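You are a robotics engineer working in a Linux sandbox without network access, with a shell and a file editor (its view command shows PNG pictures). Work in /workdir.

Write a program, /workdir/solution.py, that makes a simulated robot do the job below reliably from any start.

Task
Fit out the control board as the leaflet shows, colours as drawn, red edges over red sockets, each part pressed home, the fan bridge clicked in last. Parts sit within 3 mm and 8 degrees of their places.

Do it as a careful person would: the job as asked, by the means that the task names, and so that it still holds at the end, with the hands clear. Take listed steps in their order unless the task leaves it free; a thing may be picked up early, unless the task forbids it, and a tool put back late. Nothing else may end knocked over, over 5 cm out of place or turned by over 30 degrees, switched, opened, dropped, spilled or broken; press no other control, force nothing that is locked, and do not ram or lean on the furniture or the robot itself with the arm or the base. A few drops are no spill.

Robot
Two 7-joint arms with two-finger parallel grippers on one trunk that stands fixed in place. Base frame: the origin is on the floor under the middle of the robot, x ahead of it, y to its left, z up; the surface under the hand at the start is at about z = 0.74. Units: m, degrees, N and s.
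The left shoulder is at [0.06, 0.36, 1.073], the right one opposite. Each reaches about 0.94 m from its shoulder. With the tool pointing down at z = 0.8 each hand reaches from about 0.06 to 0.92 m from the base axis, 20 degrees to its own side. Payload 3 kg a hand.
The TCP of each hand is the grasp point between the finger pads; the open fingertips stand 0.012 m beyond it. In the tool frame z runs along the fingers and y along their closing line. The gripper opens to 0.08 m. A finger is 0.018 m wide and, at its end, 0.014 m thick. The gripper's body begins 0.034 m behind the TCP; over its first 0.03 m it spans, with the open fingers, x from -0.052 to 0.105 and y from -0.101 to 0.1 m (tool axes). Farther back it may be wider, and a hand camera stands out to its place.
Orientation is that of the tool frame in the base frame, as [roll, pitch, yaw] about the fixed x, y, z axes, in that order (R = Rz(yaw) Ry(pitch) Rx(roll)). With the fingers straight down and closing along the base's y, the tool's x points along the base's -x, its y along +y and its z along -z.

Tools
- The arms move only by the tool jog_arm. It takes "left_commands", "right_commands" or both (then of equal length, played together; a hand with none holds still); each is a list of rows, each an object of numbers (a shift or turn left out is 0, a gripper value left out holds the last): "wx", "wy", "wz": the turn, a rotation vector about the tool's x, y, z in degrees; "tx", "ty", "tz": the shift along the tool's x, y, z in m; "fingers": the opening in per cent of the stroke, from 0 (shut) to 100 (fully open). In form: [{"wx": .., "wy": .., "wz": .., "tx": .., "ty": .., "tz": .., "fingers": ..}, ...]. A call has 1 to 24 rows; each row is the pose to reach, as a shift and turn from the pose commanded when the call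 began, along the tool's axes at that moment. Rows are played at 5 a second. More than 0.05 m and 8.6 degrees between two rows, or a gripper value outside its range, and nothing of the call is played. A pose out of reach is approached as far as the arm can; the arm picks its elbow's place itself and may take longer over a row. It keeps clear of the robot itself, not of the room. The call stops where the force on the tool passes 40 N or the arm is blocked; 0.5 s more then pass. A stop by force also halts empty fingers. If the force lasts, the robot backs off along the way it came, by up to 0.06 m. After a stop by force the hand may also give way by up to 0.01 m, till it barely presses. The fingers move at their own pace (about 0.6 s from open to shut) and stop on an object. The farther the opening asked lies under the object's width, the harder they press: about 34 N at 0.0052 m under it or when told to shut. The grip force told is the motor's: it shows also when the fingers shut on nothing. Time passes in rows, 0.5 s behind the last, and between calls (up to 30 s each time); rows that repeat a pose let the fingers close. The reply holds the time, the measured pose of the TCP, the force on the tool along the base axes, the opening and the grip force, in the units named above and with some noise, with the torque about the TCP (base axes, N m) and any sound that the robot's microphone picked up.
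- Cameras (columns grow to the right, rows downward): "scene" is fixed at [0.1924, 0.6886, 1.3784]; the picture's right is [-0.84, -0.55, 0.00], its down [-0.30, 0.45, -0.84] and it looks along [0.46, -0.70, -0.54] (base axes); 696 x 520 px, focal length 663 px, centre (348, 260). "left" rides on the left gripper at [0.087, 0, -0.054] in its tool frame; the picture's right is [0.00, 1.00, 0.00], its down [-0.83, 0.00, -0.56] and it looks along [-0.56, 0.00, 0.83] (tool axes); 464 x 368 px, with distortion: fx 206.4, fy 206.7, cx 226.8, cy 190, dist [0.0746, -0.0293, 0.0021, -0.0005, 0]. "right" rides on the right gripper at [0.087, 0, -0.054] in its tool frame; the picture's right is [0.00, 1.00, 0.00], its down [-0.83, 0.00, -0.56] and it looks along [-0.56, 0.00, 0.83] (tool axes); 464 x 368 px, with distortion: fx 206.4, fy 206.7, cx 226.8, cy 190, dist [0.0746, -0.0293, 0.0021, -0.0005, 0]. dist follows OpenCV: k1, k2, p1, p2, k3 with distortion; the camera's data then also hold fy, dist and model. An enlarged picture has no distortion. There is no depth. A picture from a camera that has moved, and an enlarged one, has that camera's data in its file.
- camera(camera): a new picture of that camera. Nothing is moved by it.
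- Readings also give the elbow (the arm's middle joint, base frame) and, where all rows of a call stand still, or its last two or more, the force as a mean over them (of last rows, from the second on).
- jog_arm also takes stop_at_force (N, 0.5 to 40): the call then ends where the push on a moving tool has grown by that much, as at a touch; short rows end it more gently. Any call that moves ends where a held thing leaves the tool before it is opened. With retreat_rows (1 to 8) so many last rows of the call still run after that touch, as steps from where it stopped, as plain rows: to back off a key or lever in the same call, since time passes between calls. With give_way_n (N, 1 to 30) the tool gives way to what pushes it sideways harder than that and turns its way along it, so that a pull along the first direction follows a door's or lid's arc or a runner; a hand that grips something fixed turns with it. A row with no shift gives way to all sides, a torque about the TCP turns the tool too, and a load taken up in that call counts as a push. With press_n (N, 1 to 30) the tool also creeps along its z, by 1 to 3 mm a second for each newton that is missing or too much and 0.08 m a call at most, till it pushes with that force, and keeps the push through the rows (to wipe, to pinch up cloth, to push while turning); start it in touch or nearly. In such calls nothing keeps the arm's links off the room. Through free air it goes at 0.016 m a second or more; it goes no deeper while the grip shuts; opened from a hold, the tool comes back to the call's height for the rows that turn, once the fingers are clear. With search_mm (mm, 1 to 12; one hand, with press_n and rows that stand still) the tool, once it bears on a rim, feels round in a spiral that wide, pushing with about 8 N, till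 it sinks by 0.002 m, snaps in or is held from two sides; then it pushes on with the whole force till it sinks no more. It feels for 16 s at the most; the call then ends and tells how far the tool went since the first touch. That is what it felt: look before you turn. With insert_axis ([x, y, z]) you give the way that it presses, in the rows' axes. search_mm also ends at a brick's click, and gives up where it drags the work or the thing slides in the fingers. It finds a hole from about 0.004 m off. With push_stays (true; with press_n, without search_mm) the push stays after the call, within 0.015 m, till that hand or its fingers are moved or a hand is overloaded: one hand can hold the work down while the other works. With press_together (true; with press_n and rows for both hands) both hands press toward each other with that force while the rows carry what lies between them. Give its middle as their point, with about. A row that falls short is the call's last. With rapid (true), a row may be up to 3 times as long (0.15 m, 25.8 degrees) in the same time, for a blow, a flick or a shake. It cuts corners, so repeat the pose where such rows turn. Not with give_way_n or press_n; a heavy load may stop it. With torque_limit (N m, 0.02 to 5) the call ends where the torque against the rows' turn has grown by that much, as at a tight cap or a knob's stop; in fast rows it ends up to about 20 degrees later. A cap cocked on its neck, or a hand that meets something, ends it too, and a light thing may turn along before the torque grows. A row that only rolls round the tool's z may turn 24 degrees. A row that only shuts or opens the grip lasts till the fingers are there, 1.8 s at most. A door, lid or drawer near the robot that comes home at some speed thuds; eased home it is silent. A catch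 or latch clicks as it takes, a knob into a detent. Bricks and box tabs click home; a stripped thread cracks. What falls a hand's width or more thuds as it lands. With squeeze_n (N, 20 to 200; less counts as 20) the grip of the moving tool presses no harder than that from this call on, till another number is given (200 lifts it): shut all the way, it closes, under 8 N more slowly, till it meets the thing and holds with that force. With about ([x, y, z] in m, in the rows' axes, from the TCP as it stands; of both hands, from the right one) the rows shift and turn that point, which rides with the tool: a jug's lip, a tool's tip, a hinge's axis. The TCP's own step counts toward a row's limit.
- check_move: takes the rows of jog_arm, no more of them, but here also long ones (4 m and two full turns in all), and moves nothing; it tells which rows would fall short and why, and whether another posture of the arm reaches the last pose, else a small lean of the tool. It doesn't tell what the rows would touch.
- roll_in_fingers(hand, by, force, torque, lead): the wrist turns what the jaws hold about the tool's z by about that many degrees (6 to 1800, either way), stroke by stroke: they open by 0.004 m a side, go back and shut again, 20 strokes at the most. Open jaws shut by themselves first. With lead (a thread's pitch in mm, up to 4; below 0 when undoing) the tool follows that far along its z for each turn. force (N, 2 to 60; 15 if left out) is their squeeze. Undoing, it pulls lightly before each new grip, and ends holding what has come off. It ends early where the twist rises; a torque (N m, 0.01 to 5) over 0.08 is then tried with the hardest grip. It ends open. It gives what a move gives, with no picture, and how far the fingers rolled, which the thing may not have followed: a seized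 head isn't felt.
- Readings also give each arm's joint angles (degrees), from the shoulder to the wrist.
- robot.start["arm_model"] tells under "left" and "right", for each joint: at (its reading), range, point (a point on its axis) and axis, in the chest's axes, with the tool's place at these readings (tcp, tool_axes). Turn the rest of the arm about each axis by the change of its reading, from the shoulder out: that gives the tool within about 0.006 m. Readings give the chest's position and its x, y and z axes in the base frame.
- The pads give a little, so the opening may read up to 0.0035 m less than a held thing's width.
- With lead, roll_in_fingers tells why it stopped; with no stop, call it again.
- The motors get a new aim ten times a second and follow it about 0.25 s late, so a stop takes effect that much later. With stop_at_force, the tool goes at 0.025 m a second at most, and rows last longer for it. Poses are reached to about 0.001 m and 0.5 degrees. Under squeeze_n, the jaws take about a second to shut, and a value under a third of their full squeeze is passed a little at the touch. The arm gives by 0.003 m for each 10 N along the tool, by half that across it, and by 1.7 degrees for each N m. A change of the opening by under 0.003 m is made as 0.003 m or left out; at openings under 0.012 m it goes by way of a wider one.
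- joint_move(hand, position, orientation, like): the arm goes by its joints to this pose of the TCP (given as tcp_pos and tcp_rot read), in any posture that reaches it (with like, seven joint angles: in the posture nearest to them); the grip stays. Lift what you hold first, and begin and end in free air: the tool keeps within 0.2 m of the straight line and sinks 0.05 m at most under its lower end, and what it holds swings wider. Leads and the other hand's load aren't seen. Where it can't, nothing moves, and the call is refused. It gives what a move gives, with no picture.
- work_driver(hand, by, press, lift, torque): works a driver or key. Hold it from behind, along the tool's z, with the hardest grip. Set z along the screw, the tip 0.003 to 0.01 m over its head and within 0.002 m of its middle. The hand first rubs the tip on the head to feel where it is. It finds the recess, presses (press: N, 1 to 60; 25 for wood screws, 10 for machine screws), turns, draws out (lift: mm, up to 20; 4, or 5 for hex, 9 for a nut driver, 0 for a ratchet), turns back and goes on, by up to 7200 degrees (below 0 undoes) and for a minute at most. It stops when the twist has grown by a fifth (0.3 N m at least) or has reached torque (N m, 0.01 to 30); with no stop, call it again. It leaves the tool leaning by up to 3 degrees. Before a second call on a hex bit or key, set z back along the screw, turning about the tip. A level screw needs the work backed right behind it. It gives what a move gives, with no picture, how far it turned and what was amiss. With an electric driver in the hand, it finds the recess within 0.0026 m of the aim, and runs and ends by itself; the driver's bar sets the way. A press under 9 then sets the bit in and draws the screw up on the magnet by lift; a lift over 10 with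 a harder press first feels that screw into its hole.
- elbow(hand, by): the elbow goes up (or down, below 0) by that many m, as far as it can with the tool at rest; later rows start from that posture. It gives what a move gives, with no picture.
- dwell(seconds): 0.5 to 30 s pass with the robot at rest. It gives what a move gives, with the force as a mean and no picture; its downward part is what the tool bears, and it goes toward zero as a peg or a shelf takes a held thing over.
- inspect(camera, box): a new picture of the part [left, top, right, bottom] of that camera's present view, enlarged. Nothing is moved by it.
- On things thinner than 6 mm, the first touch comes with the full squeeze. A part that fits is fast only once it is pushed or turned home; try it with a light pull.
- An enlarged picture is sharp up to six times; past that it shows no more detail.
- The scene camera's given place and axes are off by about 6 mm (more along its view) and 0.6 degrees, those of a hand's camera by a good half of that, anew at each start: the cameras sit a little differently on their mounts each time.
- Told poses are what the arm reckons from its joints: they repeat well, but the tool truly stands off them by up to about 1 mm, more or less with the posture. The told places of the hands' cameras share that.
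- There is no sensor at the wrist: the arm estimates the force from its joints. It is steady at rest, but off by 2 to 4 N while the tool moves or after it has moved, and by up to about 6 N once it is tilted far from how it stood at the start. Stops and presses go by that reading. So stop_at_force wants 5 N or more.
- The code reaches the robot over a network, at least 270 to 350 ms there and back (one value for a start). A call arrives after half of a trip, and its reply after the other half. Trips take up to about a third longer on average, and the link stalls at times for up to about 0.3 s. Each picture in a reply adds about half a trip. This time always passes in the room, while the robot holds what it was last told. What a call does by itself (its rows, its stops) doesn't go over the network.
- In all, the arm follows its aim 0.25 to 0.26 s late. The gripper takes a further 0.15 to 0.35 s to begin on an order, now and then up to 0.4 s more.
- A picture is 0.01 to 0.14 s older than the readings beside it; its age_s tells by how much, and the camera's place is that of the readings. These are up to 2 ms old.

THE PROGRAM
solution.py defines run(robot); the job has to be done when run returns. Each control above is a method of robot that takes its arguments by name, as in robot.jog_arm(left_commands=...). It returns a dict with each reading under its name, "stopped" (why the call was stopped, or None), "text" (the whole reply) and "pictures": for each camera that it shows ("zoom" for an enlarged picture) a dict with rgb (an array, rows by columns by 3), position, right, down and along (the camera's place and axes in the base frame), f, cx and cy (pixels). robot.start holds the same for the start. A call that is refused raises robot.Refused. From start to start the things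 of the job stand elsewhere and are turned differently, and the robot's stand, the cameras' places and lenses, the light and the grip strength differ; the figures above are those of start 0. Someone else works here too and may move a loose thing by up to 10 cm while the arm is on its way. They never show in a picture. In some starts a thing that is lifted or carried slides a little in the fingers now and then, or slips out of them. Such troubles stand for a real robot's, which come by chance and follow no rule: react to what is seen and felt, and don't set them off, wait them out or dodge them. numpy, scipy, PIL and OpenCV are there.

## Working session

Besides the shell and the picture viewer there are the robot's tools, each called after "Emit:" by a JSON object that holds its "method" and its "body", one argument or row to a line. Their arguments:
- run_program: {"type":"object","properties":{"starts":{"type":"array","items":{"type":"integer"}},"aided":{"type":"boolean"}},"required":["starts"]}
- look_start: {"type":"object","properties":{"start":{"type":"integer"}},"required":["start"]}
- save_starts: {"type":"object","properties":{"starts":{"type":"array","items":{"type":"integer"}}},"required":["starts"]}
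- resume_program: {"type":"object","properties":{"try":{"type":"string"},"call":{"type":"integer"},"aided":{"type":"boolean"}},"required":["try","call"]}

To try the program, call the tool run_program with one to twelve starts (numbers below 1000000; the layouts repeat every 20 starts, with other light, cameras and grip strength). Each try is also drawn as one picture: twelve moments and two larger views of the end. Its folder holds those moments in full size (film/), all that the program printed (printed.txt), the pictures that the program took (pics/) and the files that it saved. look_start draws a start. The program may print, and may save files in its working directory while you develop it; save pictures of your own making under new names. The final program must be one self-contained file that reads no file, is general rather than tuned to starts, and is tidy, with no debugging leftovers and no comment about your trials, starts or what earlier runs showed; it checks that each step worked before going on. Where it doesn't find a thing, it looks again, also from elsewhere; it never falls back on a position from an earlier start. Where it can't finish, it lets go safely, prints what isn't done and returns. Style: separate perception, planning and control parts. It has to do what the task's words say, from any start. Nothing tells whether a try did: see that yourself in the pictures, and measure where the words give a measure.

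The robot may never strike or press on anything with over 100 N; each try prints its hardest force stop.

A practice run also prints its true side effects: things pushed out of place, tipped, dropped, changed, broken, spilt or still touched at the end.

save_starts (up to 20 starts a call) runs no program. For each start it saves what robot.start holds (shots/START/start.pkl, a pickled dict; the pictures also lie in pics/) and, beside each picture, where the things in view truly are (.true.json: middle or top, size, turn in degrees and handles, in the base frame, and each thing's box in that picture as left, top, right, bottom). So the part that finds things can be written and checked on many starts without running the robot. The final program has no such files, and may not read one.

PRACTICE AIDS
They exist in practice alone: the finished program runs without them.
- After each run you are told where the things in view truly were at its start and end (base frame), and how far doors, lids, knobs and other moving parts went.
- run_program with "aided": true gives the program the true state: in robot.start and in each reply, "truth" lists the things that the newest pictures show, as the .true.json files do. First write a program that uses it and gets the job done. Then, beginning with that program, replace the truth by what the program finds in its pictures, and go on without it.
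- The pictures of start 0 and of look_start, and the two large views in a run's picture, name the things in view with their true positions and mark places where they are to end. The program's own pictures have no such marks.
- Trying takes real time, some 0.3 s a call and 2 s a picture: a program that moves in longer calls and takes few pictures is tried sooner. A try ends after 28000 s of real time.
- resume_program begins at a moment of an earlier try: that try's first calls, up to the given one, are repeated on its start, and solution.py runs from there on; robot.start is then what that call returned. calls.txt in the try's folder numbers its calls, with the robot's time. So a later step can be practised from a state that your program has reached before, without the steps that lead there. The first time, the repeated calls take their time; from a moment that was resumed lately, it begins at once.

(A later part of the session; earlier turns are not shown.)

```bash
cd /workdir; cat src/50_body.py src/52_scout.py
```

```text
# ======================================================================================
# Control: readings and plain moves
# ======================================================================================

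@dataclass
class Load:
    """What a hand holds, and the opening that it read when it took hold."""
    kind: Kind
    grip: Grip
    reading: float
    tries: int = 0


class Body:
    def __init__(self, robot):
        self.robot, self.reading = robot, robot.start
        chest = pose(robot.start["chest position"], np.transpose(robot.start["chest axes"]))
        self.arms = {hand: Arm(robot.start["arm_model"][hand], chest) for hand in HANDS}
        self.offsets = dict.fromkeys(HANDS, np.eye(4))
        self.loads = dict.fromkeys(HANDS)

    def told(self, hand):
        return pose(self.reading[f"{hand}_tcp_pos"], turn("xyz", self.reading[f"{hand}_tcp_rot"]))

    def tool(self, hand):
        """The tool's pose in the frame of its camera's pictures."""
        return self.told(hand) @ self.offsets[hand]

    def posture(self, hand):
        return np.radians(self.reading[f"{hand}_joint angles"])

    def width(self, hand):
        return self.reading[f"{hand}_width"]

    def held(self, hand):
        """The pose of the part in a hand."""
        return self.tool(hand) @ inverse(self.loads[hand].grip.tool)

    def picture(self, hand, point, size, correction):
        if point is None:
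            picture = self.robot.camera(camera=hand)["pictures"][hand]
        else:
            lens = self.robot.start["pictures"][hand]
            x, y, depth = apply(inverse(self.tool(hand) @ MOUNT @ correction), point)
            whole = np.array(np.shape(lens["rgb"])[1::-1])
            half = whole / 2 * np.clip(lens["f"] * size / depth / whole[1], 0.17, 1)
            middle = np.array([x, y]) / depth * lens["f"] * (1 + lens["dist"][0] * (x * x + y * y) / depth ** 2)
            middle = np.clip(middle + [lens["cx"], lens["cy"]], half, whole - half)
            corners = np.rint(np.r_[middle - half, middle + half]).astype(int).tolist()
            picture = self.robot.inspect(camera=hand, box=corners)["pictures"]["zoom"]
        camera = pose(picture["position"], axes(picture["down"], picture["along"]))
        self.offsets[hand] = inverse(self.told(hand)) @ camera @ inverse(MOUNT)
        return picture

    def play(self, hand, rows, **options):
        """Plays rows; tells whether they ran to their end."""
        try:
            self.reading = self.robot.jog_arm(**{f"{hand}_commands": rows}, **options)
        except self.robot.Refused as refusal:
            raise Trouble(f"a move of the {hand} hand was refused: {refusal}") from None
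        return not self.reading["stopped"]

    def jog(self, hand, target, opening=None, pace=0.04, **options):
        """Moves the tool straight to a pose, at most pace metres a row; tells whether it got there."""
        step = step_of(inverse(self.tool(hand)) @ target)
        step[3:] = np.degrees(step[3:])
        count = min(24, int(max(np.linalg.norm(step[:3]) / pace, np.linalg.norm(step[3:]) / 7)) + 1)
        rows = [dict(zip(("tx", "ty", "tz", "wx", "wy", "wz"), (step * (n + 1) / count).tolist())) for n in range(count)]
        if opening is not None:
            rows = [dict(row, fingers=min(100.0, 100 * opening / STROKE)) for row in rows]
        return self.play(hand, rows, **options) and distance(self.tool(hand)[:3, 3], target[:3, 3]) < 4 * MM

    def set_fingers(self, hand, opening):
        self.play(hand, [{"fingers": min(100.0, 100 * opening / STROKE)}] * 2)

    def release(self, hand, opening):
        """Opens the fingers to this width, or wider where they still bear on something."""
        self.loads[hand] = None
        for wider in (0, 4, 8, 14):
            self.set_fingers(hand, opening + wider * MM)
            if self.reading[f"{hand}_grip_force"] < 5:
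                return

    def press(self, hand, direction, force, **options):
        """Pushes along a direction of the base frame till the force is reached; tells whether something clicked home."""
        along = (direction @ self.tool(hand)[:3, :3]).tolist()
        self.play(hand, [{"tz": 0.0}] * 8, press_n=force, insert_axis=along, **options)
        return any(line.startswith("heard") and ("snap" in line or "click" in line) for line in self.reading["text"].splitlines())

    def swing(self, hand, posture):
        """Goes to a posture by the joints; tells whether it got there."""
        target = self.arms[hand].forward(posture)[0][0]
        orientation = Rotation.from_matrix(target[:3, :3]).as_euler("xyz", degrees=True)
        try:
            self.reading = self.robot.joint_move(hand=hand, position=target[:3, 3].tolist(),
                                                 orientation=orientation.tolist(), like=np.degrees(posture).tolist())
        except self.robot.Refused:
            return False
        return not self.reading["stopped"]


# ======================================================================================
# Control: getting about and looking round
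# ======================================================================================

class Scout:
    """Carries the hands from place to place, and their cameras to whatever has to be found."""

    def __init__(self, robot):
        self.body, self.scene = Body(robot), Scene()
        self.eyes, self.planner = Eyes(self.body, self.scene), Planner(self.body.arms, self.scene)
        for hand in HANDS:
            self.eyes.balances[hand] = white_balance(View(robot.start["pictures"][hand]))
        self.surveys, self.unsure = 0, True

    def check_load(self, hand):
        load = self.body.loads[hand]
        if load and self.body.width(hand) < load.reading - min(4 * MM, 0.5 * load.reading):
            if self.body.width(hand) < 2 * MM:
                self.body.loads[hand], self.unsure = None, True
                raise Trouble(f"the {load.kind.name} slipped out of the fingers")
            load.reading = self.body.width(hand)

    def travel(self, hand, posture):
        body, other = self.body, OTHER[hand]
        limbs = self.planner.limbs(other, body.posture(other), body.width(other))
        limbs += [part_at(body.loads[other].kind, body.held(other))] if body.loads[other] else []
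        for attempt in range(3):
            routes = self.planner.routes(hand, body.posture(hand), posture, body.width(hand), body.loads[hand], limbs)
            stops = next(itertools.islice(routes, attempt, None), None)
            arrived = stops is not None and all(body.swing(hand, stop) for stop in stops)
            self.check_load(hand)
            if arrived:
                return
        raise Trouble(f"no free way for the {hand} hand")

    def rest(self, hand):
        if np.abs(self.body.posture(hand) - self.planner.rests[hand]).max() > 0.25:
            self.travel(hand, self.planner.rests[hand])

    def go_alone(self, hand, posture):
        self.rest(OTHER[hand])
        self.travel(hand, posture)

    def open_wide(self, hand):
        if self.body.loads[hand] is None and self.body.width(hand) < 0.9 * STROKE:
            self.body.set_fingers(hand, STROKE)

    def look_at(self, hand, point, ways, size=None, known=()):
        """A picture of a point, taken in the first of the ways that is free."""
        found = self.planner.viewpoints(hand, point, ways)
        if not found:
            raise Trouble("no place to look from")
        self.go_alone(hand, found[0][0])
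        self.open_wide(hand)
        return self.eyes.look(hand, None if size is None else point, size, known)

    def over_board(self, x, y):
        return apply(self.scene.board.frame, [x, y, 0.035])

    def find_board(self):
        for hand in HANDS:
            self.rest(hand)
        for hand, x, y in (("right", 0.59, -0.1), ("left", 0.59, 0.12), ("right", 0.68, -0.25), ("left", 0.5, 0)):
            view = self.look_at(hand, np.array([x, y, TABLE]), [(0, 0, 0.44)])
            frame, clearness = find_board([view])
            if clearness > 0.4:
                self.scene.board = Thing(board_shape(), frame)
                self.eyes.place_leaflet([view])
                return
        raise Trouble("the board is nowhere to be seen")

    def calibrate(self, hand):
        """Finds how the hand's camera sits, from the board's level top and the hand's own pads."""
        board, levels = self.scene.board, []
        for yaw in (-70, 70):
            view = self.look_at(hand, self.over_board(0, -0.01), [(yaw, 0, 0.22), (yaw * 0.7, 0, 0.27)], 0.2)
            frame, seen = fit_shape([view], board.shape, find_board([view], board.frame)[0], (20, 12, 8, 5, 3, 2))
            if edge_support([view], board.shape, seen)[0] > 0.7 and angle_between(frame[:3, 2], UP) < 2:
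                levels.append((view, frame))
        for tilt in (10, 25, 0):
            tool = pose([0.45, SIDE[hand] * 0.38, 1.03], turn("y", tilt) @ DOWN)
            self.travel(hand, self.planner.stances(hand, [tool], [])[0].posture)
            views, openings = [], []
            for opening, size in ((0.012, 0.04), (0.04, 0.064), (STROKE, 0.095)):
                self.body.set_fingers(hand, opening)
                views.append(self.eyes.plain(hand, self.body.tool(hand)[:3, 3], size))
                openings.append(self.body.width(hand))
            correction = calibrate_camera(views, openings, levels)
            if correction is not None:
                self.eyes.corrections[hand] = correction
                return
        raise Trouble(f"the {hand} camera does not show its own finger pads")

    def read_board(self):
        """Measures the board, and gives the socket for each step."""
        for yaw in (0, 12, -12):
            view = self.look_at("right", self.over_board(0, 0), [(yaw, 12, 0.22), (yaw, 5, 0.27)], 0.2)
            frame = self.eyes.fit_board([view], (24, 16, 10, 6, 4, 3, 2))
            if frame is not None:
                self.scene.board.frame = frame
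                sockets = self.eyes.read_board(view)
                self.scene.board.frame = pose([*frame[:2, 3], TABLE], axes(frame[:3, 1], UP))
                return sockets
        raise Trouble("the board could not be measured")

    def wide_views(self):
        """Pictures of the whole table top; each survey takes them from other places."""
        yaw, aside = ((0, 0), (30, 0.05), (-30, -0.05), (60, -0.1), (-60, 0.1))[self.surveys % 5]
        views = {}
        for hand, name, x, y, tilt, away in (("left", "left", -0.26, 0.08, 10, 0.32), ("left", "left", -0.26, -0.08, 10, 0.32),
                                             ("right", "middle", 0, -0.04, 0, 0.38), ("right", "middle", 0, 0.06, 0, 0.33),
                                             ("right", "right", 0.26, 0.08, 10, 0.32), ("right", "right", 0.26, -0.08, 10, 0.32)):
            ways = [(yaw, tilt, away), (yaw, tilt, away + 0.06), (0, 0, away + 0.06)]
            if self.planner.viewpoints(hand, self.over_board(x + aside, y), ways):
                views.setdefault(name, []).append(self.look_at(hand, self.over_board(x + aside, y), ways))
        return views

    def examine(self, point, kinds):
        """Looks closely at a place from two sides; gives the part that lies there, or None."""
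        away, size = (0.22, 0.19) if kinds == [BRIDGE] else (0.17, 0.06)
        yaws = np.roll([-35, 35, 0, -70, 70, -110, 110], -2 * self.surveys)
        ways = [(yaw, tilt, away + farther) for tilt, farther in ((0, 0), (15, 0.03), (-10, 0.08)) for yaw in yaws]
        for hand in sorted(HANDS, key=lambda hand: SIDE[hand] * (self.scene.board.frame[1, 3] - point[1])):
            found = self.planner.viewpoints(hand, point, ways)
            views = []
            for posture, _ in found[:1] + [way for way in found if abs(way[1] - found[0][1]) > 50][:1]:
                self.go_alone(hand, posture)
                self.open_wide(hand)
                views.append(self.eyes.look(hand, point, size, self.scene.things()))
                if not patches_toward(views[-1], point, size / 2):
                    return None
            if views:
                return self.eyes.identify(views, point, kinds)
        return None

    def missing(self):
        """The kinds of the parts that are not accounted for."""
        kinds = list(STEPS)
        for thing in self.scene.loose + self.scene.seated + [load for load in self.body.loads.values() if load]:
            kinds.remove(thing.kind)
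        return kinds

    def follow_up(self, views):
        """Examines what the views show and nothing known accounts for, while a part is missing."""
        scene, tried = self.scene, []
        for view in views:
            self.eyes.note(view, scene.things())
        while self.missing() and len(tried) < 30:
            patches = [patch for view in views for patch in sightings(view) if scene.on_table(patch.point)
                       and (patch.vivid > 15e-6 or not scene.on_board(patch.point))
                       and all(distance(patch.point, point) > 0.012 for point in tried)]
            if not patches:
                break
            patch = max(patches, key=lambda patch: (patch.vivid > 15e-6, patch.point[1] < scene.board.frame[1, 3],
                                                    patch.vivid))
            large = patch.length > 0.06 and patch.areas[ORANGE] > 600e-6
            kinds = [kind for kind in set(self.missing()) if (kind is BRIDGE) == large]
            tried.append(patch.point)
            raised = 0.012 * large + PCB_TOP * MM * scene.on_board(patch.point)
            part = self.examine(patch.point + raised * UP, kinds) if kinds else None
            if part:
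                scene.loose.append(part)
                for view in views:
                    self.eyes.note(view, [part])

    def survey(self):
        """Looks the table over, then the board, and measures every part there that is not known yet."""
        named = self.wide_views()
        views = sum(named.values(), [])
        self.eyes.place_leaflet(named.get("middle", []))
        self.eyes.place_holders(named)
        self.scene.loose = [part for part in self.scene.loose if still_there(views, part)]
        self.follow_up(views)
        for hand in HANDS:
            ways = [(yaw * SIDE[hand], 15, away) for yaw in np.roll([40, -20, 70], self.surveys) for away in (0.27, 0.33)]
            point = self.over_board(-0.05 * SIDE[hand], 0.01)
            if self.missing() and self.planner.viewpoints(hand, point, ways):
                self.follow_up([self.look_at(hand, point, ways, 0.22)])
        self.surveys, self.unsure = self.surveys + 1, False
```

```bash
cd /workdir; cat src/54_fitter.py; cat dev/dbg.py; cat dev/build.sh dev/lg.sh dev/ck.py
```

```text
# ======================================================================================
# Control: picking up, handing over and seating
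# ======================================================================================

LAST_LOOK = 0.035
TOUCH = 9


class Fitter(Scout):
    def measure_load(self, hand):
        """Sees how the part really sits between the fingers."""
        load, expected = self.body.loads[hand], self.body.held(hand)
        middle = apply(expected, load.kind.shape.centre)
        view = self.eyes.look(hand, None if load.kind is BRIDGE else middle, 0.05, self.scene.things())
        tool = self.body.tool(hand)
        match = self.eyes.in_hand(load.kind, view, tool, tool @ inverse(load.grip.tool))
        if match is None:
            self.body.set_fingers(hand, 0)
            self.check_load(hand)
            raise Trouble(f"the {load.kind.name} does not show between the fingers")
        load.grip = Grip(inverse(match.frame) @ tool, load.grip.width)

    def close_on(self, hand, kind, frame, grip):
        """Goes down round a part, feeling for anything in the way, and takes hold of it."""
        body, start = self.body, self.body.tool(hand)
        if body.jog(hand, frame @ grip.tool, stop_at_force=TOUCH):
            body.set_fingers(hand, 0)
            if grip.width * 0.4 < body.width(hand) < grip.opening - MM:
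                body.loads[hand] = Load(kind, Grip(inverse(frame) @ body.tool(hand), grip.width), body.width(hand))
                return
            body.set_fingers(hand, grip.opening)
        body.jog(hand, backed(start, LAST_LOOK))
        self.planner.failed.append(frame @ grip.tool)
        raise Trouble(f"the {hand} hand got no hold of the {kind.name}")

    def pick_up(self, part, pick):
        body, hand, kind = self.body, pick.stance.hand, part.kind
        self.go_alone(hand, pick.stance.hover)
        body.jog(hand, backed(pick.stance.tool, LAST_LOOK), pick.grip.opening)
        view = self.eyes.look(hand, None if kind is BRIDGE else part.middle, 0.06, self.scene.things(part))
        match = self.eyes.confirm(kind, view, part.frame, np.array([1.5, 1.5, 0.5]) * MM, 1.5)
        self.scene.loose.remove(part)
        self.unsure = True
        if match is None:
            body.jog(hand, backed(pick.stance.tool, HOVER))
            raise Trouble(f"the {kind.name} is no longer where it was")
        frame = match.frame
        body.jog(hand, backed(frame @ pick.grip.tool, 0.022))
        self.close_on(hand, kind, frame, pick.grip)
        self.unsure = False
        body.jog(hand, shifted(body.tool(hand), 0.015 * UP), pace=0.005)
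        body.jog(hand, shifted(body.tool(hand), 0.025 * UP), pace=0.013)
        self.check_load(hand)
        self.measure_load(hand)

    def pass_over(self, meeting):
        body, giver, taker, top = self.body, meeting.giver.hand, meeting.taker.hand, meeting.top
        load = body.loads[giver]
        for posture in self.planner.beneath(meeting.giver, body.posture(giver), load) + [meeting.giver.posture]:
            self.go_alone(giver, posture)
        planned = body.held(giver)
        self.measure_load(giver)
        if not alike(body.held(giver), planned, 3 * MM, 6):
            raise Trouble(f"the {load.kind.name} has shifted in the fingers")
        body.set_fingers(taker, top.opening)
        self.travel(taker, meeting.taker.hover)
        body.jog(taker, backed(body.held(giver) @ top.tool, LAST_LOOK))
        self.check_load(giver)
        view = self.eyes.look(taker, apply(body.held(giver), load.kind.shape.centre), 0.055, self.scene.things())
        match = self.eyes.in_hand(load.kind, view, body.tool(giver), body.held(giver), own=False)
        if match is None or not alike(match.frame, body.held(giver), 9 * MM, 8):
            body.jog(taker, backed(body.tool(taker), LAST_LOOK))
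            self.planner.failed.append(meeting.taker.tool)
            self.rest(taker)
            self.measure_load(giver)
            raise Trouble(f"the {load.kind.name} did not sit in the {giver} hand as expected")
        body.jog(taker, backed(match.frame @ top.tool, 0.022))
        self.close_on(taker, load.kind, match.frame, top)
        self.let_go(giver, load.grip.opening)
        self.check_load(taker)
        self.rest(giver)
        self.measure_load(taker)

    def put_down(self, hand, stance):
        body, load = self.body, self.body.loads[hand]
        if stance is None:
            raise Trouble(f"no place to put the {load.kind.name} down")
        self.planner.failed.append(stance.tool)
        self.go_alone(hand, stance.hover)
        body.jog(hand, shifted(stance.tool, 0.012 * UP), pace=0.02)
        self.check_load(hand)
        body.jog(hand, shifted(stance.tool, -0.5 * MM * UP), pace=0.002, stop_at_force=6)
        middle = apply(body.held(hand), load.kind.shape.centre)
        self.let_go(hand, load.grip.opening + 6 * MM)
        part = self.examine(middle, [load.kind])
        self.unsure = part is None
        if part:
            self.scene.loose.append(part)

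    def let_go(self, hand, opening):
        self.body.release(hand, opening)
        self.body.jog(hand, backed(self.body.tool(hand), HOVER), pace=0.015)

    def sits(self, hand, kind, seat):
        """Whether a look from where the hand is shows the part in its place."""
        middle = apply(seat, kind.shape.centre)
        view = self.eyes.look(hand, None if kind is BRIDGE else middle, 0.06, self.scene.things())
        match = self.eyes.confirm(kind, view, seat, np.array([0.7, 0.7, 1.5]) * MM, 2)
        return match is not None and alike(match.frame, seat, 2.6 * MM, 7)

    def seat(self, stance, socket):
        """Sets the held part into its socket and presses it home."""
        body, hand = self.body, stance.hand
        load = body.loads[hand]
        kind, depth = load.kind, -load.kind.shape.low[2]
        self.go_alone(hand, stance.hover)
        body.jog(hand, shifted(stance.tool, (depth + 0.014) * UP), pace=0.02)
        self.check_load(hand)
        self.measure_load(hand)
        view = self.eyes.look(hand, None, None, self.scene.seated)
        view.block(kind.shape, body.held(hand))
        board = self.eyes.fit_board([view], (16, 10, 8, 5, 4, 3, 2, 2))
        as_seen = np.eye(4) if board is None else board @ inverse(self.scene.board.frame)
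        seat = as_seen @ min(self.planner.seats(kind, socket), key=lambda seat: angle_of(inverse(seat) @ body.held(hand)))
        if angle_of(inverse(seat) @ body.held(hand)) > 12:
            body.jog(hand, shifted(body.tool(hand), 0.04 * UP), pace=0.02)
            raise Trouble(f"the {kind.name} has turned in the fingers")
        above = shifted(seat @ load.grip.tool, (depth + 0.004) * UP)
        body.jog(hand, above, pace=0.01)
        self.check_load(hand)
        clicked = body.press(hand, -UP, 25 if load.tries == 1 else 30, search_mm=3)
        if not clicked and distance(body.held(hand)[:3, 3], seat[:3, 3]) < 3 * MM:
            clicked = body.press(hand, -UP, 30)
        if not clicked:
            body.jog(hand, shifted(body.tool(hand), (depth + 0.006) * UP), pace=0.003)
            body.jog(hand, shifted(above, 0.04 * UP), pace=0.02)
            self.check_load(hand)
            self.measure_load(hand)
            raise Trouble(f"the {kind.name} did not click home")
        self.let_go(hand, load.grip.opening - 2 * MM)
        if not self.sits(hand, kind, seat):
            for posture, _ in self.planner.viewpoints(hand, seat[:3, 3], [(yaw, 0, 0.2) for yaw in (0, 50, -50)]):
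                self.travel(hand, posture)
                self.open_wide(hand)
                if self.sits(hand, kind, seat):
                    break
            else:
                self.unsure = True
                raise Trouble(f"the {kind.name} clicked, but does not show in its place")
        self.scene.seated.append(part_at(kind, inverse(as_seen) @ seat))

    def fetch(self, kind, socket):
        """Picks up the part of this kind that lies best."""
        if self.unsure:
            self.survey()
        picks = [(part, self.planner.pick(part, socket)) for part in self.scene.loose if part.kind is kind]
        picks = [(part, pick) for part, pick in picks if pick]
        if not picks:
            self.unsure = True
            raise Trouble(f"no {kind.name} is within reach")
        self.pick_up(*max(picks, key=lambda pair: pair[1].merit))

    def advance(self, kind, socket):
        """Does the next thing that brings a part of this kind toward its socket."""
        hand = next((hand for hand in HANDS if self.body.loads[hand]), None)
        if hand is None:
            return self.fetch(kind, socket)
        load = self.body.loads[hand]
        load.tries += 1
        if load.tries <= 4:
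            stance = self.planner.seating(hand, kind, load.grip, socket)
            if stance:
                return self.seat(stance, socket)
            meeting = self.planner.handover(hand, kind, load.grip, socket)
            if meeting:
                return self.pass_over(meeting)
        return self.put_down(hand, self.planner.putting_down(hand, load, self.body.held(hand)[:3, 3], socket))

    @staticmethod
    def attempt(action, *arguments):
        """Whether the action went through."""
        try:
            action(*arguments)
        except Trouble as trouble:
            print(f"Trouble: {trouble}.")
            return False
        return True

    def fit(self, kind, socket):
        """Carries out one step of the leaflet."""
        done, troubles = len(self.scene.seated), 0
        for _ in range(45):
            troubles += not self.attempt(self.advance, kind, socket)
            if len(self.scene.seated) > done:
                return
            if troubles == 14:
                break
        raise Trouble(f"the {kind.name} could not be fitted")

    def withdraw(self):
        """Lays down what is still held, and takes both hands away from the work."""
        for hand, load in self.body.loads.items():
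            if load:
                stances = self.planner.lay_downs(hand, load, self.body.held(hand)[:3, 3])
                self.attempt(self.put_down, hand, next(stances, None))
        for hand in HANDS:
            self.attempt(self.rest, hand)


# ======================================================================================
# The job
# ======================================================================================

def run(robot):
    fitter = Fitter(robot)
    try:
        fitter.find_board()
        for hand in HANDS:
            fitter.calibrate(hand)
        for kind, socket in zip(STEPS, fitter.read_board()):
            fitter.fit(kind, socket)
    except Trouble as trouble:
        print(f"Stopped: {trouble}")
    fitter.withdraw()
    undone = [kind.name for kind in STEPS[len(fitter.scene.seated):]]
    print(f"Not fitted: {', '.join(undone)}" if undone else "All parts are fitted.")


# ---- dev instrumentation ----
import pickle,time,os,traceback
np.set_printoptions(precision=2,suppress=True,linewidth=220)
_LOG=open('log.txt','w'); _N=[0]; _T0=time.time(); _B=[None]
def log(*a):
    print('%6.1f'%(_B[0].reading['time'] if _B[0] else 0),*a,file=_LOG); _LOG.flush()
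def _ov(views,items,name):
    ims=[]
    for k,v in enumerate(views):
        s=1.5; im=cv2.resize(np.clip(v.rgb[:,:,::-1]*255,0,255).astype(np.uint8),None,fx=s,fy=s,interpolation=cv2.INTER_CUBIC)
        for sh,T,col in items:
            T=T[k] if isinstance(T,list) else T
            for p in outline(v,sh.fine,T,3/s,0,True)[1]:
                q=(p+0.5)*s-0.5; im[int(round(q[1])),int(round(q[0]))]=col
        ims.append(cv2.resize(im[::-1,::-1],(696,552)))
    _N[0]+=1; f='o%03d_%s'%(_N[0],name); cv2.imwrite(f+'.jpg',np.hstack(ims),[1,92]); return f
def _pv(views): return [dict(rgb=(v.rgb*200).astype(np.uint8),f=v.f,centre=v.centre,told=v.told,camera=v.camera,open=v.open.astype(np.uint8),expected=np.packbits(v.expected>0),hidden=[(s.boxes,T) for s,T in v.hidden_by]) for v in views]
def _d(A,B):
    s=step_of(inverse(A)@B); return '%s %s'%((s[:3]*1000).round(1),np.degrees(s[3:]).round(1))
def _wrap(cls,name,after=None,before=None):
    f=getattr(cls,name)
    def g(self,*a,**k):
        if before: before(self,*a,**k)
        r=f(self,*a,**k)
        if after: after(self,r,*a,**k)
        return r
    setattr(cls,name,g)
def _init(self,r,*a): _B[0]=self
_wrap(Body,'__init__',_init)
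def _play(self,r,hand,rows,**o):
    t=self.reading['text']; extra=t[:t.find('time:')].strip()
    L=[l.replace('it sank and bears again, or is held from two sides','sank').replace('; the commanded pose is now the measured one','').replace('tool went since the first touch','went')[:150] for l in t.split('\n') if l and not l.startswith(('left_','right_','chest','time')) and 'joints allow' not in l and 'head pan' not in l and not l.startswith('truth')]
    if L and 'press_n' not in o: log('   play',hand,{k:v for k,v in o.items() if k!='insert_axis'},L,self.reading[hand+'_contact_force'])
_wrap(Body,'play',_play)
def _jog(self,r,hand,target,*a,**k):
    if not r: log('   jog short',hand,_d(target,self.tool(hand)))
_wrap(Body,'jog',_jog)
_wrap(Body,'set_fingers',lambda self,r,hand,o: o==0 and log('   shut',hand,self.width(hand)))
def _swing(self,r,hand,p):
    e=np.degrees(np.abs(self.posture(hand)-p).max())
    if not r or e>12: log('   swing',hand,r,'%.0f'%e,np.degrees(p).round(),self.reading['stopped'])
_wrap(Body,'swing',_swing)
_TN={'blue':'stepper driver','gold':'stepper driver','radi':'radio module','rela':'relay','term':'terminal plug','red ':'blade fuse','yell':'blade fuse','firm':'firmware stick','fan ':'fan bridge'}
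_TR=[None]
def _truth(kind,frame):
    if not _TR[0]: return ''
    c=apply(frame,kind.shape.centre); L=[t for t in _TR[0] if t['name']==_TN[kind.name[:4]] and 'centre' in t]
    if not L: return 'T none'
    t=min(L,key=lambda t:distance(t['centre'],c)); return 'T err %s tilt %s/%.0f'%(((c-t['centre'])*1000).round(1),t.get('tilt',0),angle_between(frame[:3,2],UP))
def _report(what,self,r,kind,view,frame,a):
    m=r or self.finders[kind].rate([view],frame,[frame])
    f=_ov([view],[(kind.shape,frame,(255,0,255))]+([(kind.shape,m.seen,(255,255,0))] if r else []),what)
    pickle.dump((_pv([view]),kind.name,frame,a,{}),open(f+'.pkl','wb'))
    log('  '+what,'OK' if r else 'FAIL',f[:4],'s%.2f c%.2f'%(m.support,m.colour),_d(frame,m.frame),_truth(kind,m.frame))
_wrap(Eyes,'confirm',lambda self,r,kind,view,frame,*a: _report('conf',self,r,kind,view,frame,a))
_wrap(Eyes,'in_hand',lambda self,r,kind,view,tool,frame,own=True: _report('hand' if own else 'conf',self,r,kind,view,frame,(tool,)))
def _ident(self,r,views,near,kinds):
    f=_ov(views,[(r.shape,r.frame,(255,255,0))] if r else [],'id')
    pickle.dump((_pv(views),near,[k.name for k in kinds]),open(f+'.pkl','wb'))
    log('  identify',f,r and r.kind.name,r and (apply(inverse(self.scene.board.frame),r.middle)*1000).round(),r and (_truth(r.kind,r.frame) or 'tilt %.0f'%angle_between(r.frame[:3,2],UP)))
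_wrap(Eyes,'identify',_ident)
def _fb(self,r,views,reaches):
    T=self.scene.board.frame if r is None else r
    log('  board',_ov(views,[(self.scene.board.shape,T,(255,255,0))],'board'),r is not None and _d(self.scene.board.frame,r),'s%.2f'%edge_support(views,self.scene.board.shape,[T]*len(views))[0])
_wrap(Eyes,'fit_board',_fb)
_wrap(Scout,'calibrate',lambda self,r,hand: log('calib',hand,_d(np.eye(4),self.eyes.corrections[hand])))
_wrap(Scout,'read_board',lambda self,r: log('sockets',r,self.scene.board.frame[:3,3]*1000))
_wrap(Scout,'survey',lambda self,r: log('surveyed; missing',[k.name for k in self.missing()],'holders',len(self.scene.holders),'leaflet',(apply(inverse(self.scene.board.frame),self.scene.leaflet.frame[:3,3])*1000).round()),lambda self: log('SURVEY',self.surveys))
_wrap(Fitter,'pick_up',None,lambda self,part,p: log('PICK',part.kind.name,p.stance.hand,'w%.1f lean%.0f own%.0f m%.2f'%(p.grip.width*1000,lean_of(p.stance.tool),lean_of(p.grip.tool),p.merit),'at',(p.grip.tool[:3,3]*1000).round(1),'close',p.grip.tool[:3,1]))
_wrap(Fitter,'pass_over',None,lambda self,m: log('PASS',m.giver.hand,'top w%.1f tip%.1f close%s m%.2f z%.2f'%(m.top.width*1000,(m.top.tool[2,3]-FINGERTIP)*1000,m.top.tool[:3,1],m.top.merit,m.giver.tool[2,3])))
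_wrap(Fitter,'put_down',None,lambda self,h,s: log('PUT',h,s and (apply(inverse(self.scene.board.frame),s.tool[:3,3])*1000).round()))
_wrap(Body,'release',lambda self,r,h,o: self.width(h)>o+0.002 and log('  WIDER',o,self.width(h)))
_wrap(Fitter,'seat',None,lambda self,s,n,*a: log('SEAT',s.hand,n))
_wrap(Fitter,'close_on',lambda self,r,h,*a: log('  closed',h,self.body.width(h),self.body.reading[h+'_grip_force'],self.body.reading[h+'_contact_force']))
_F=[None]; _SEAT=[None]
_wrap(Scout,'__init__',lambda self,r,*a: _F.__setitem__(0,self))
_wrap(Fitter,'seat',None,lambda self,s,n,*a: _SEAT.__setitem__(0,n))
def _press(self,r,hand,d,force,**o):
    if self.loads[hand]:
        seat=min(_F[0].planner.seats(self.loads[hand].kind,_SEAT[0]),key=lambda T:angle_of(inverse(T)@self.held(hand)))
        log('  press','CLICK' if r else 'NOCLICK',force,list(o),_d(seat,self.held(hand)),self.width(hand))
_wrap(Body,'press',_press)
def _where(hand): return (apply(inverse(_F[0].scene.board.frame),_B[0].tool(hand)[:3,3])*1000).round()
_cl=Scout.check_load
def _check(self,hand):
    try: _cl(self,hand)
    except Trouble: log('  SLIP at',_where(hand)); raise
Scout.check_load=_check
_sw=Body.swing
def _swing2(self,hand,p):
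    a,t=self.tool(hand),self.reading['time']; r=_sw(self,hand,p)
    if self.loads[hand]: print('%6.1f'%self.reading['time'],hand,_where(hand),'%.0f mm %.0f deg %.1f s'%(distance(a[:3,3],self.tool(hand)[:3,3])*1000,angle_of(inverse(a)@self.tool(hand)),self.reading['time']-t),file=_CL,flush=True)
    return r
_CL=open('carry.txt','w'); Body.swing=_swing2
_K={k.name:k for k in STEPS}
def _st(t): return None if t is None else (t.shape.boxes if t.kind is None else None,t.frame,t.kind and t.kind.name)
def _ut(d): return None if d is None else (Thing(Shape(d[0]),d[1]) if d[2] is None else part_at(_K[d[2]],d[1]))
def _save(self,*a,**k):
    b,sc=self.body,self.scene
    d=dict(start=dict(b.robot.start),corr=self.eyes.corrections,bal=self.eyes.balances,off=b.offsets,
      loads={h:l and (l.kind.name,l.grip.tool,l.grip.width,l.reading) for h,l in b.loads.items()},
      board=_st(sc.board),leaflet=_st(sc.leaflet),holders=[_st(t) for t in sc.holders],loose=[_st(t) for t in sc.loose],seated=[_st(t) for t in sc.seated],sockets=_SOCK[0],unsure=self.unsure,surveys=self.surveys)
    f='st_%06.1f.pkl'%b.reading['time']; pickle.dump(d,open(f,'wb'))
_SOCK=[None]
_wrap(Scout,'read_board',lambda self,r: _SOCK.__setitem__(0,r))
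_wrap(Fitter,'advance',None,_save)
class _Proxy:
    def __init__(self,robot,start): self._r=robot; self.start=start
    def __getattr__(self,n):
        f=getattr(self._r,n)
        if n=='Refused': return f
        def g(**k):
            try:
                r=f(**k)
                if r.get('truth') and r.get('pictures'): _TR[0]=r['truth']['things'] if isinstance(r['truth'],dict) else r['truth']
                if n=='joint_move' and 'heard' in r['text']: log('   swing',[l for l in r['text'].split('\n') if 'heard' in l])
                return r
            except self._r.Refused as e: log('   REFUSED',str(e)[:300]); raise
        return g
def restore(robot,f):
    d=pickle.load(open('/workdir/runs/'+f,'rb')); self=Fitter(_Proxy(robot,d['start'])); b,sc=self.body,self.scene
    b.reading=robot.dwell(seconds=0.5); self.eyes.corrections,self.eyes.balances,b.offsets=d['corr'],d['bal'],d['off']
    b.loads={h:l and Load(_K[l[0]],Grip(l[1],l[2]),l[3]) for h,l in d['loads'].items()}
    sc.board,sc.leaflet=_ut(d['board']),_ut(d['leaflet']); sc.holders,sc.loose,sc.seated=([_ut(t) for t in d[k]] for k in ('holders','loose','seated'))
    self.unsure,self.surveys=d.get('unsure',False),d.get('surveys',1)
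    _SOCK[0]=d['sockets']; return self,d['sockets']
_print=print
_run=run
def run(robot):
    global print
    def print(*a,**k):
        if not k: log('PRINT',*a)
        _print(*a,**k)
    try: _run(_Proxy(robot,robot.start))
    except Exception: log(traceback.format_exc()); raise
    log('END real %.0f'%(time.time()-_T0))
#!/bin/bash
# builds dev/sol.py from src/*; with an argument also writes solution.py (plus optional extra dev file)
cd /workdir; cat src/*.py > dev/sol.py
if [ "$1" = final ]; then cp dev/sol.py solution.py; elif [ -n "$1" ]; then cat dev/sol.py "$@" > solution.py; fi
#!/bin/bash
# lg.sh RUN from to : compact log
awk -v a=${2:-0} -v b=${3:-1e9} '($1+0>=a && $1+0<=b) || $1+0==0' /workdir/runs/$1/log.txt | sed -E "s/\"(left|right) joints allow[^\"]*\",? ?//; s/it sank and bears again.*one/sank/; s/blue stepper driver/blue/; s/gold stepper driver/gold/; s/tool went since the first touch/went/" | grep -v "} \[\] " | grep -v "shut " | cut -c1-${4:-200}
from dv import *
KN={k.name:k for k in STEPS}
def _ut(d): return None if d is None else (Thing(Shape(d[0]),d[1]) if d[2] is None else part_at(KN[d[2]],d[1]))
def ck(run,t):
    f=min(glob.glob(f'../runs/{run}/st_*.pkl'),key=lambda f:abs(float(f.split('st_')[-1][:-4])-t)); d=pickle.load(open(f,'rb')); st=d['start']
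    chest=pose(st['chest position'],np.transpose(st['chest axes'])); arms={h:Arm(st['arm_model'][h],chest) for h in HANDS}
    sc=Scene(_ut(d['board']),_ut(d['leaflet']),*([_ut(t) for t in d[k]] for k in ('holders','loose','seated')))
    loads={h:l and Load(KN[l[0]],Grip(l[1],l[2]),l[3]) for h,l in d['loads'].items()}
    return Planner(arms,sc),sc,loads,d
def where(sc,p): return (apply(inverse(sc.board.frame),p)*1000).round()
def unview(d):
    v=View.__new__(View); v.rgb=d['rgb'].astype(np.float32)/200; v.f,v.centre,v.told,v.camera=d['f'],d['centre'],d['told'],d['camera']
    v.open=d['open'].astype(np.float32); v.size=np.array(v.rgb.shape[1::-1]); v.colours=colour_maps(cv2.GaussianBlur(v.rgb,(0,0),0.8))
    v.expected=np.unpackbits(d['expected'])[:v.colours.size].reshape(v.colours.shape).astype(np.float32); v.hidden_by=[(Shape(b),T) for b,T in d['hidden']]; v._blurred={}
    return v
def dd(A,B):
    s=step_of(inverse(A)@B); return '%s %s'%((s[:3]*1000).round(1),np.degrees(s[3:]).round(1))
def ov(v,items,s=1.5):
    im=cv2.resize(img(v),None,fx=s,fy=s,interpolation=cv2.INTER_CUBIC)
    for sh,T,col in items:
        for p in outline(v,sh.fine,T,3/s,0,True)[1]:
            q=(p+0.5)*s-0.5; cv2.circle(im,(int(round(q[0])),int(round(q[1]))),1,col,-1)
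    return cv2.resize(im[::-1,::-1],(696,552),interpolation=cv2.INTER_AREA)
```

```bash
cd /workdir; cat runs/020_start20/log.txt; ls runs/020_start20; echo; dev/lg.sh 020_start21 0 1e9 170 | head -120
```

```text
  33.0 calib left [-1.7 -3.1 -4.3] [ 0.2  0.3 -0.3]
  55.9 calib right [-0.4  4.4  3.7] [-0.4 -0.6  0.1]
  59.4   board o001_board False s0.16
  61.5   board o002_board False s0.14
  63.6   board o003_board False s0.18
  63.6 PRINT Stopped: the board could not be measured
  67.6 PRINT Not fitted: blue stepper driver, blue stepper driver, blue stepper driver, gold stepper driver, radio module, relay, terminal plug, terminal plug, yellow fuse, red fuse, firmware stick, fan bridge
  67.6 END real 34
calls.txt
carry.txt
film
film.png
log.txt
o001_board.jpg
o002_board.jpg
o003_board.jpg
pics
printed.txt
solution.py

  33.6 calib left [1.1 0.7 4.7] [ 0.6 -0.  -0. ]
  58.2 calib right [ 0.5 -1.6 -0.8] [0.  0.1 0.2]
  61.2   board o001_board [-1.  -1.3  0.4] [ 0.1  0.1 -0. ] s0.80
  61.2 sockets [0, 1, 3, 2, 4, 5, 6, 7, 9, 8, 10, 11] [537.04 -50.68 740.  ]
  61.2 SURVEY 0
  93.4   identify o002_id fan bridge [192. 211.  23.] T err [ 2.  -1.6  0.2] tilt 0/0
 105.1   identify o003_id blue [  87. -125.    9.] T err [ 2.8 -1.4 -0. ] tilt 106/106
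 119.3   identify o004_id None None None
 126.5   identify o005_id None None None
 133.8   identify o006_id red fuse [225. -93.  16.] T err [ 2.5 -1.   0.2] tilt 0/0
 141.6   identify o007_id radio module [288. -75.  14.] T err [ 2.1 -0.9 -0.1] tilt 0/0
 161.2   identify o008_id yellow fuse [ 200. -166.   16.] T err [ 2.2 -0.7  0.3] tilt 0/0
 179.7   identify o009_id relay [-391.  154.    8.] T err [ 1.9 -0.8  0.1] tilt 90/90
 195.9   identify o010_id terminal plug [  -7. -119.    7.] T err [ 1.  -0.   0.3] tilt 90/90
 206.7   identify o011_id blue [-227.  -60.   12.] T err [ 1.8 -0.3 -1.3] tilt 106/106
 215.9   identify o012_id blue [-155.  105.    9.] T err [ 1.4 -0.1 -0.1] tilt 106/106
 227.5   identify o013_id gold [-106. -201.    9.] T err [ 1.8  0.1 -0. ] tilt 106/106
 238.4   identify o014_id terminal plug [-209.   82.    7.] T err [ 1.5 -1.   0.3] tilt 90/90
 253.0   identify o015_id None None None
 259.8   identify o016_id None None None
 267.1   identify o017_id None None None
 277.7   identify o018_id None None None
 284.7   identify o019_id None None None
 291.7   identify o020_id None None None
 311.2   identify o021_id None None None
 318.1   identify o022_id None None None
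 339.1   identify o023_id None None None
 346.0   identify o024_id None None None
 353.1   identify o025_id None None None
 363.5   identify o026_id None None None
 367.0 surveyed; missing ['firmware stick'] holders 2 leaflet [-112.  150.    0.]
 367.0 PICK blue right w23.0 lean1 own105 m0.11 at [8.2 0.  3.1] close [ 0. -1.  0.]
 382.9   conf OK o027 s0.96 c0.89 [-0.3  0.   0.8] [-0.4  0.5  0.3] T err [ 2.1 -1.6 -0.5] tilt 106/106
 388.1   closed right 0.0222 42.5 [1.3, 1.3, 1.6]
 390.9   hand OK o028 s0.91 c0.79 [ 0.2 -0.2  0.2] [-0.6  0.3 -0. ] T err [ 2.3 -1.8  0.1] tilt 106/105
 390.9 PASS right top w12.2 tip6.5 close[-1.  0.  0.] m1.00 z0.84
 401.5   hand OK o029 s0.82 c0.68 [-0.  0.  0.] [-0.   0.2 -0. ] T err [ 2.2 -0.9  0.7] tilt 53/52
 412.7   conf OK o030 s0.85 c0.84 [-0.4  1.3 -1.8] [ 0.4  0.3 -0. ] T err [ 2.5 -0.4 -0.4] tilt 53/52
 420.2   closed left 0.0111 43.0 [-3.0, -0.5, 1.9]
 428.6   hand OK o031 s0.88 c0.76 [ 0.1  0.3 -0.5] [-1.5  0.4 -0.1] T err [ 3.1 -0.3 -0.2] tilt 53/51
 428.6 SEAT left 0
 436.2   hand OK o032 s0.77 c0.74 [-0.1 -0.1  0. ] [0.2 0.3 0.2] T err [ 2.3 -0.7 -0.7] tilt 1/1
 436.2   board o033_board [-0.6 -0.5 -0.4] [-0.2  0.2  0.1] s0.86
 451.6   press CLICK 25 ['search_mm'] [ 0.3  0.3 -0.4] [ 1.3 -0.4 -0.2] 0.0111
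 455.1   conf OK o034 s0.85 c0.86 [0.  0.3 0.4] [ 1.1 -0.2 -0.4] T err [ 1.8 -0.  -0.9] tilt 2/1
 455.1 PICK blue left w23.0 lean1 own105 m-0.69 at [12.5  0.  -4.3] close [ 0. -1.  0.]
 468.6   conf OK o035 s0.96 c0.87 [ 0.6 -0.7  0.4] [ 0.2  0.  -0.1] T err [ 1.2 -0.9 -0.8] tilt 106/106
 473.9   closed left 0.0219 42.8 [0.0, -2.0, 2.9]
 476.7   hand OK o036 s0.90 c0.79 [-0.  -0.3  0. ] [0.3 0.3 0. ] T err [ 1.5 -0.9 -0.4] tilt 106/106
 476.7 PASS left top w12.8 tip11.0 close[ 0. -1.  0.] m0.75 z0.82
 483.1   hand OK o037 s0.93 c0.80 [-0.1  0.   0. ] [-0.1  0.1  0. ] T err [ 1.6 -1.  -0.1] tilt 73/72
 491.5   conf OK o038 s0.59 c0.92 [-3.  -0.3 -3.1] [ 0.1  0.4 -0.3] T err [ 2.1  1.3 -3.5] tilt 73/72
 511.4   closed right 0.012 43.0 [2.5, 3.8, -3.2]
 520.0   hand OK o039 s0.69 c0.88 [ 4.4 -0.   4.3] [-0.3 -2.1  0.2] T err [ 2.1 -1.5  0.6] tilt 73/74
 520.0 SEAT right 1
 541.7   hand OK o040 s0.73 c0.90 [-0.1  0.1 -3. ] [ 0.4  0.1 -0.4] T err [ 1.5 -1.9  0.5] tilt 1/0
 541.7   board o041_board [-0.  -0.1  0. ] [ 0.1 -0.   0. ] s0.80
 565.5   press CLICK 25 ['search_mm'] [ 1.2 -0.4 -0.3] [-0.6 -2.2  0.1] 0.012
 569.1   conf OK o042 s0.78 c0.97 [-0.1  0.2 -0.1] [-0.2  0.5  0.2] T err [ 2.2 -0.5  0.1] tilt 1/0
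 569.1 PICK blue left w24.4 lean8 own98 m-1.77 at [10.8  0.2  4.9] close [-0.14 -0.07 -0.99]
 580.2   conf OK o043 s0.92 c0.93 [-1.  -0.5  0.1] [ 0.4  0.2 -0.1] T err [ 2.  -0.1 -1.1] tilt 106/106
 585.4   closed left 0.0213 43.0 [-1.8, -1.0, 1.7]
 588.1   hand OK o044 s0.80 c0.94 [ 1.8 -0.4 -0.8] [-1.8 -5.5  1. ] T err [ 2.4 -0.4 -0.8] tilt 112/111
 588.1 PUT left [-398.   50.   18.]
 607.3 SURVEY 1
 638.1   identify o045_id firmware stick [ 296. -124.   27.] T err [ 1.8 -1.2  1. ] tilt 0/0
 688.1   identify o046_id None None None
 695.1   identify o047_id None None None
 712.1   identify o048_id None None None
 719.4   identify o049_id None None None
 736.9   identify o050_id None None None
 744.1   identify o051_id None None None
 751.0   identify o052_id None None None
 758.0   identify o053_id None None None
 758.0 surveyed; missing ['blue'] holders 2 leaflet [-113.  150.    0.]
 758.0 PRINT Trouble: no blue is within reach.
 758.0 SURVEY 2
 847.9   identify o054_id None None None
 858.9   identify o055_id None None None
 890.8   identify o056_id None None None
 906.4   identify o057_id None None None
 930.4   identify o058_id None None None
 941.5   identify o059_id None None None
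 952.4   identify o060_id None None None
 973.5   identify o061_id None None None
 985.6   identify o062_id None None None
 985.6 surveyed; missing ['blue'] holders 2 leaflet [-110.  150.    0.]
 985.6 PRINT Trouble: no blue is within reach.
 985.6 SURVEY 3
1044.0   identify o063_id None None None
1056.9   identify o064_id None None None
1086.4   identify o065_id None None None
1105.5   identify o066_id None None None
1118.3   identify o067_id None None None
1141.3   identify o068_id None None None
1154.6   identify o069_id None None None
1154.6 surveyed; missing ['blue'] holders 2 leaflet [-112.  149.    0.]
1154.6 PRINT Trouble: no blue is within reach.
1154.6 SURVEY 4
1192.6   identify o070_id None None None
1226.1   identify o071_id None None None
1237.0   identify o072_id None None None
1255.5   identify o073_id None None None
1277.3   identify o074_id None None None
1299.1   identify o075_id None None None
1313.5   identify o076_id None None None
1313.5 surveyed; missing ['blue'] holders 2 leaflet [-110.  149.    0.]
1313.5 PRINT Trouble: no blue is within reach.
1313.5 SURVEY 5
1381.6   identify o077_id None None None
1393.9   identify o078_id None None None
1406.4   identify o079_id None None None
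1419.5   identify o080_id None None None
1446.7   identify o081_id None None None
1458.9   identify o082_id None None None
1471.5   identify o083_id None None None
1493.0   identify o084_id None None None
1509.8   identify o085_id None None None
1509.8 surveyed; missing ['blue'] holders 2 leaflet [-112.  150.    0.]
1509.8 PRINT Trouble: no blue is within reach.
```

View /workdir/runs/020_start20/o001_board.jpg

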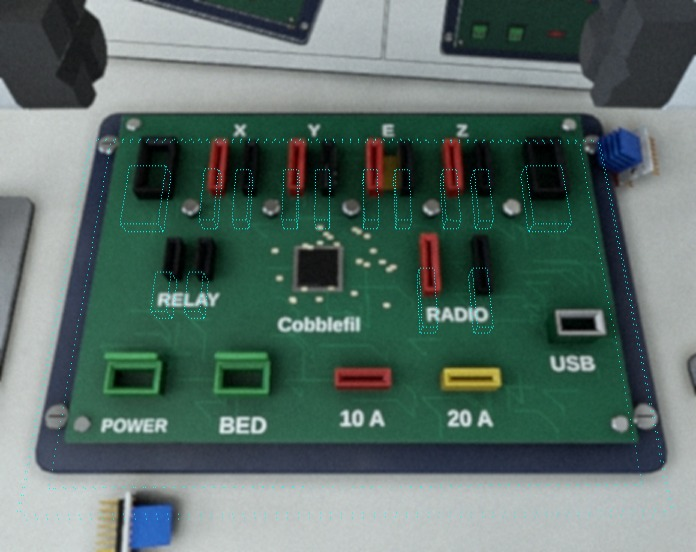

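View /workdir/runs/020_start21/film.png

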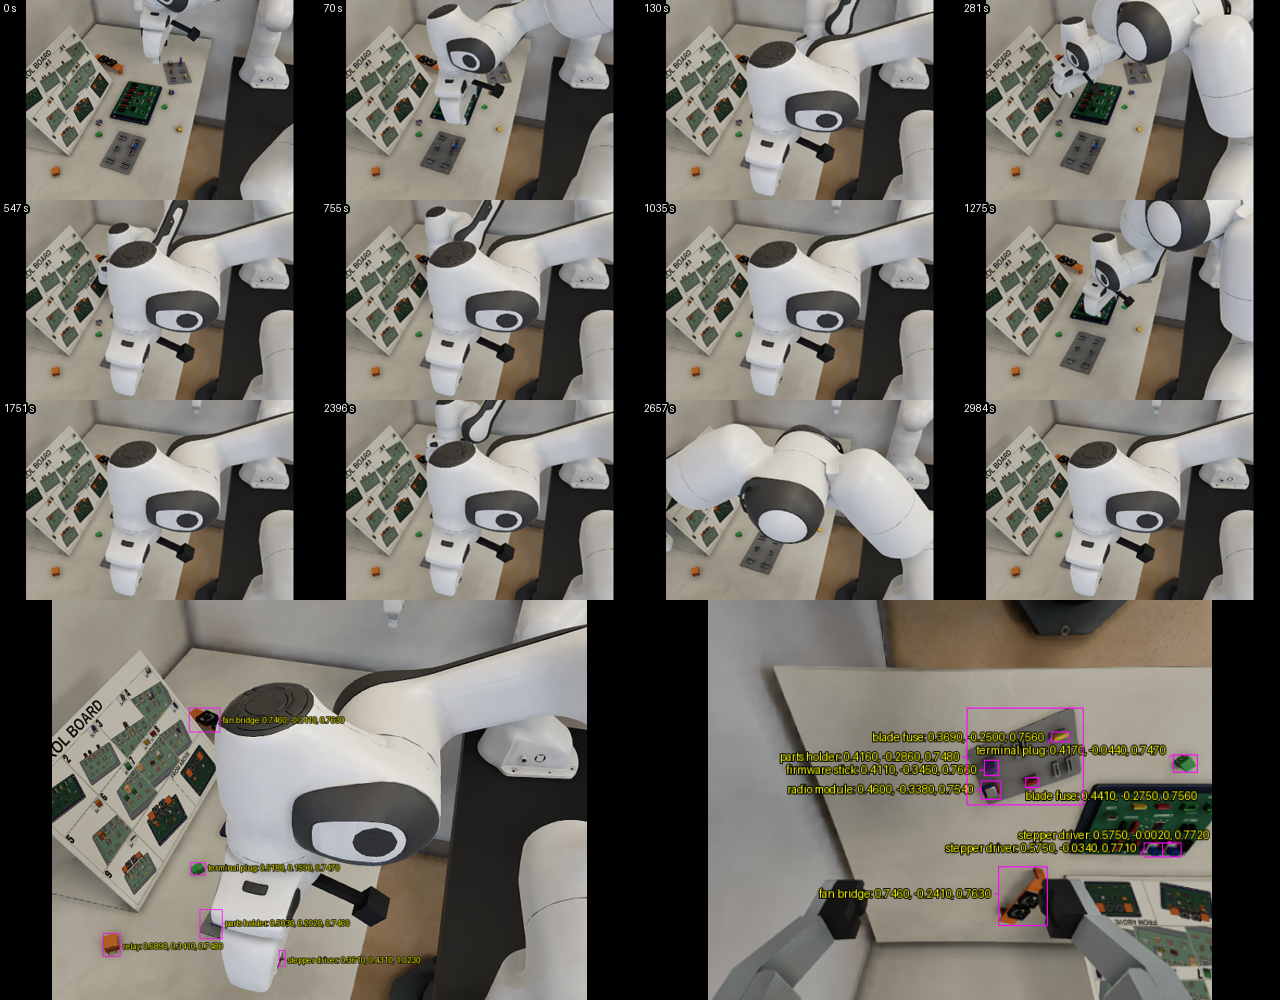

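```bash
cd /workdir; ls runs/020_start20/pics; cat runs/020_start20/calls.txt | cut -c1-150 | head -20; ls runs/020_start21/film; grep -n -A12 "^ *588" runs/020_start21/calls.txt | cut -c1-260 | head -30; head -5 runs/020_start21/calls.txt | cut -c1-200
```

```text
000_left.json
000_left.png
000_right.json
000_right.png
000_scene.json
000_scene.png
005_right.json
005_right.png
009_zoom.json
009_zoom.png
013_zoom.json
013_zoom.png
018_zoom.json
018_zoom.png
021_zoom.json
021_zoom.png
023_zoom.json
023_zoom.png
028_zoom.json
028_zoom.png
032_zoom.json
032_zoom.png
036_zoom.json
036_zoom.png
038_zoom.json
038_zoom.png
041_zoom.json
041_zoom.png
043_zoom.json
043_zoom.png
046_zoom.json
046_zoom.png
048_zoom.json
048_zoom.png
1 4.1 s joint_move
2 6.0 s joint_move
3 7.9 s joint_move
4 8.3 s camera
5 11.5 s joint_move
6 14.9 s joint_move
7 15.3 s inspect
8 18.3 s joint_move
9 21.0 s joint_move
10 21.4 s inspect
11 24.0 s joint_move
12 26.4 s joint_move
13 28.6 s jog_arm
14 29.0 s inspect
15 30.8 s jog_arm
16 31.2 s inspect
17 33.0 s jog_arm
18 33.4 s inspect
19 35.6 s joint_move
20 37.9 s joint_move
00_0s.png
01_70s.png
02_130s.png
03_281s.png
04_547s.png
05_755s.png
06_1035s.png
07_1275s.png
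08_1751s.png
09_2396s.png
10_2657s.png
11_2984s.png
588:588 1204.0 s inspect
589-589 1207.6 s joint_move
590-590 1209.9 s joint_move
591-591 1212.2 s joint_move
592-592 1212.5 s inspect
593-593 1215.4 s joint_move
594-594 1217.6 s joint_move
595-595 1220.7 s joint_move
596-596 1221.1 s inspect
597-597 1223.8 s joint_move
598-598 1226.1 s joint_move
599-599 1226.5 s inspect
600-600 1229.3 s joint_move
1 3.8 s joint_move
2 6.0 s joint_move
3 8.8 s joint_move
4 9.2 s camera
5 12.9 s joint_move
```

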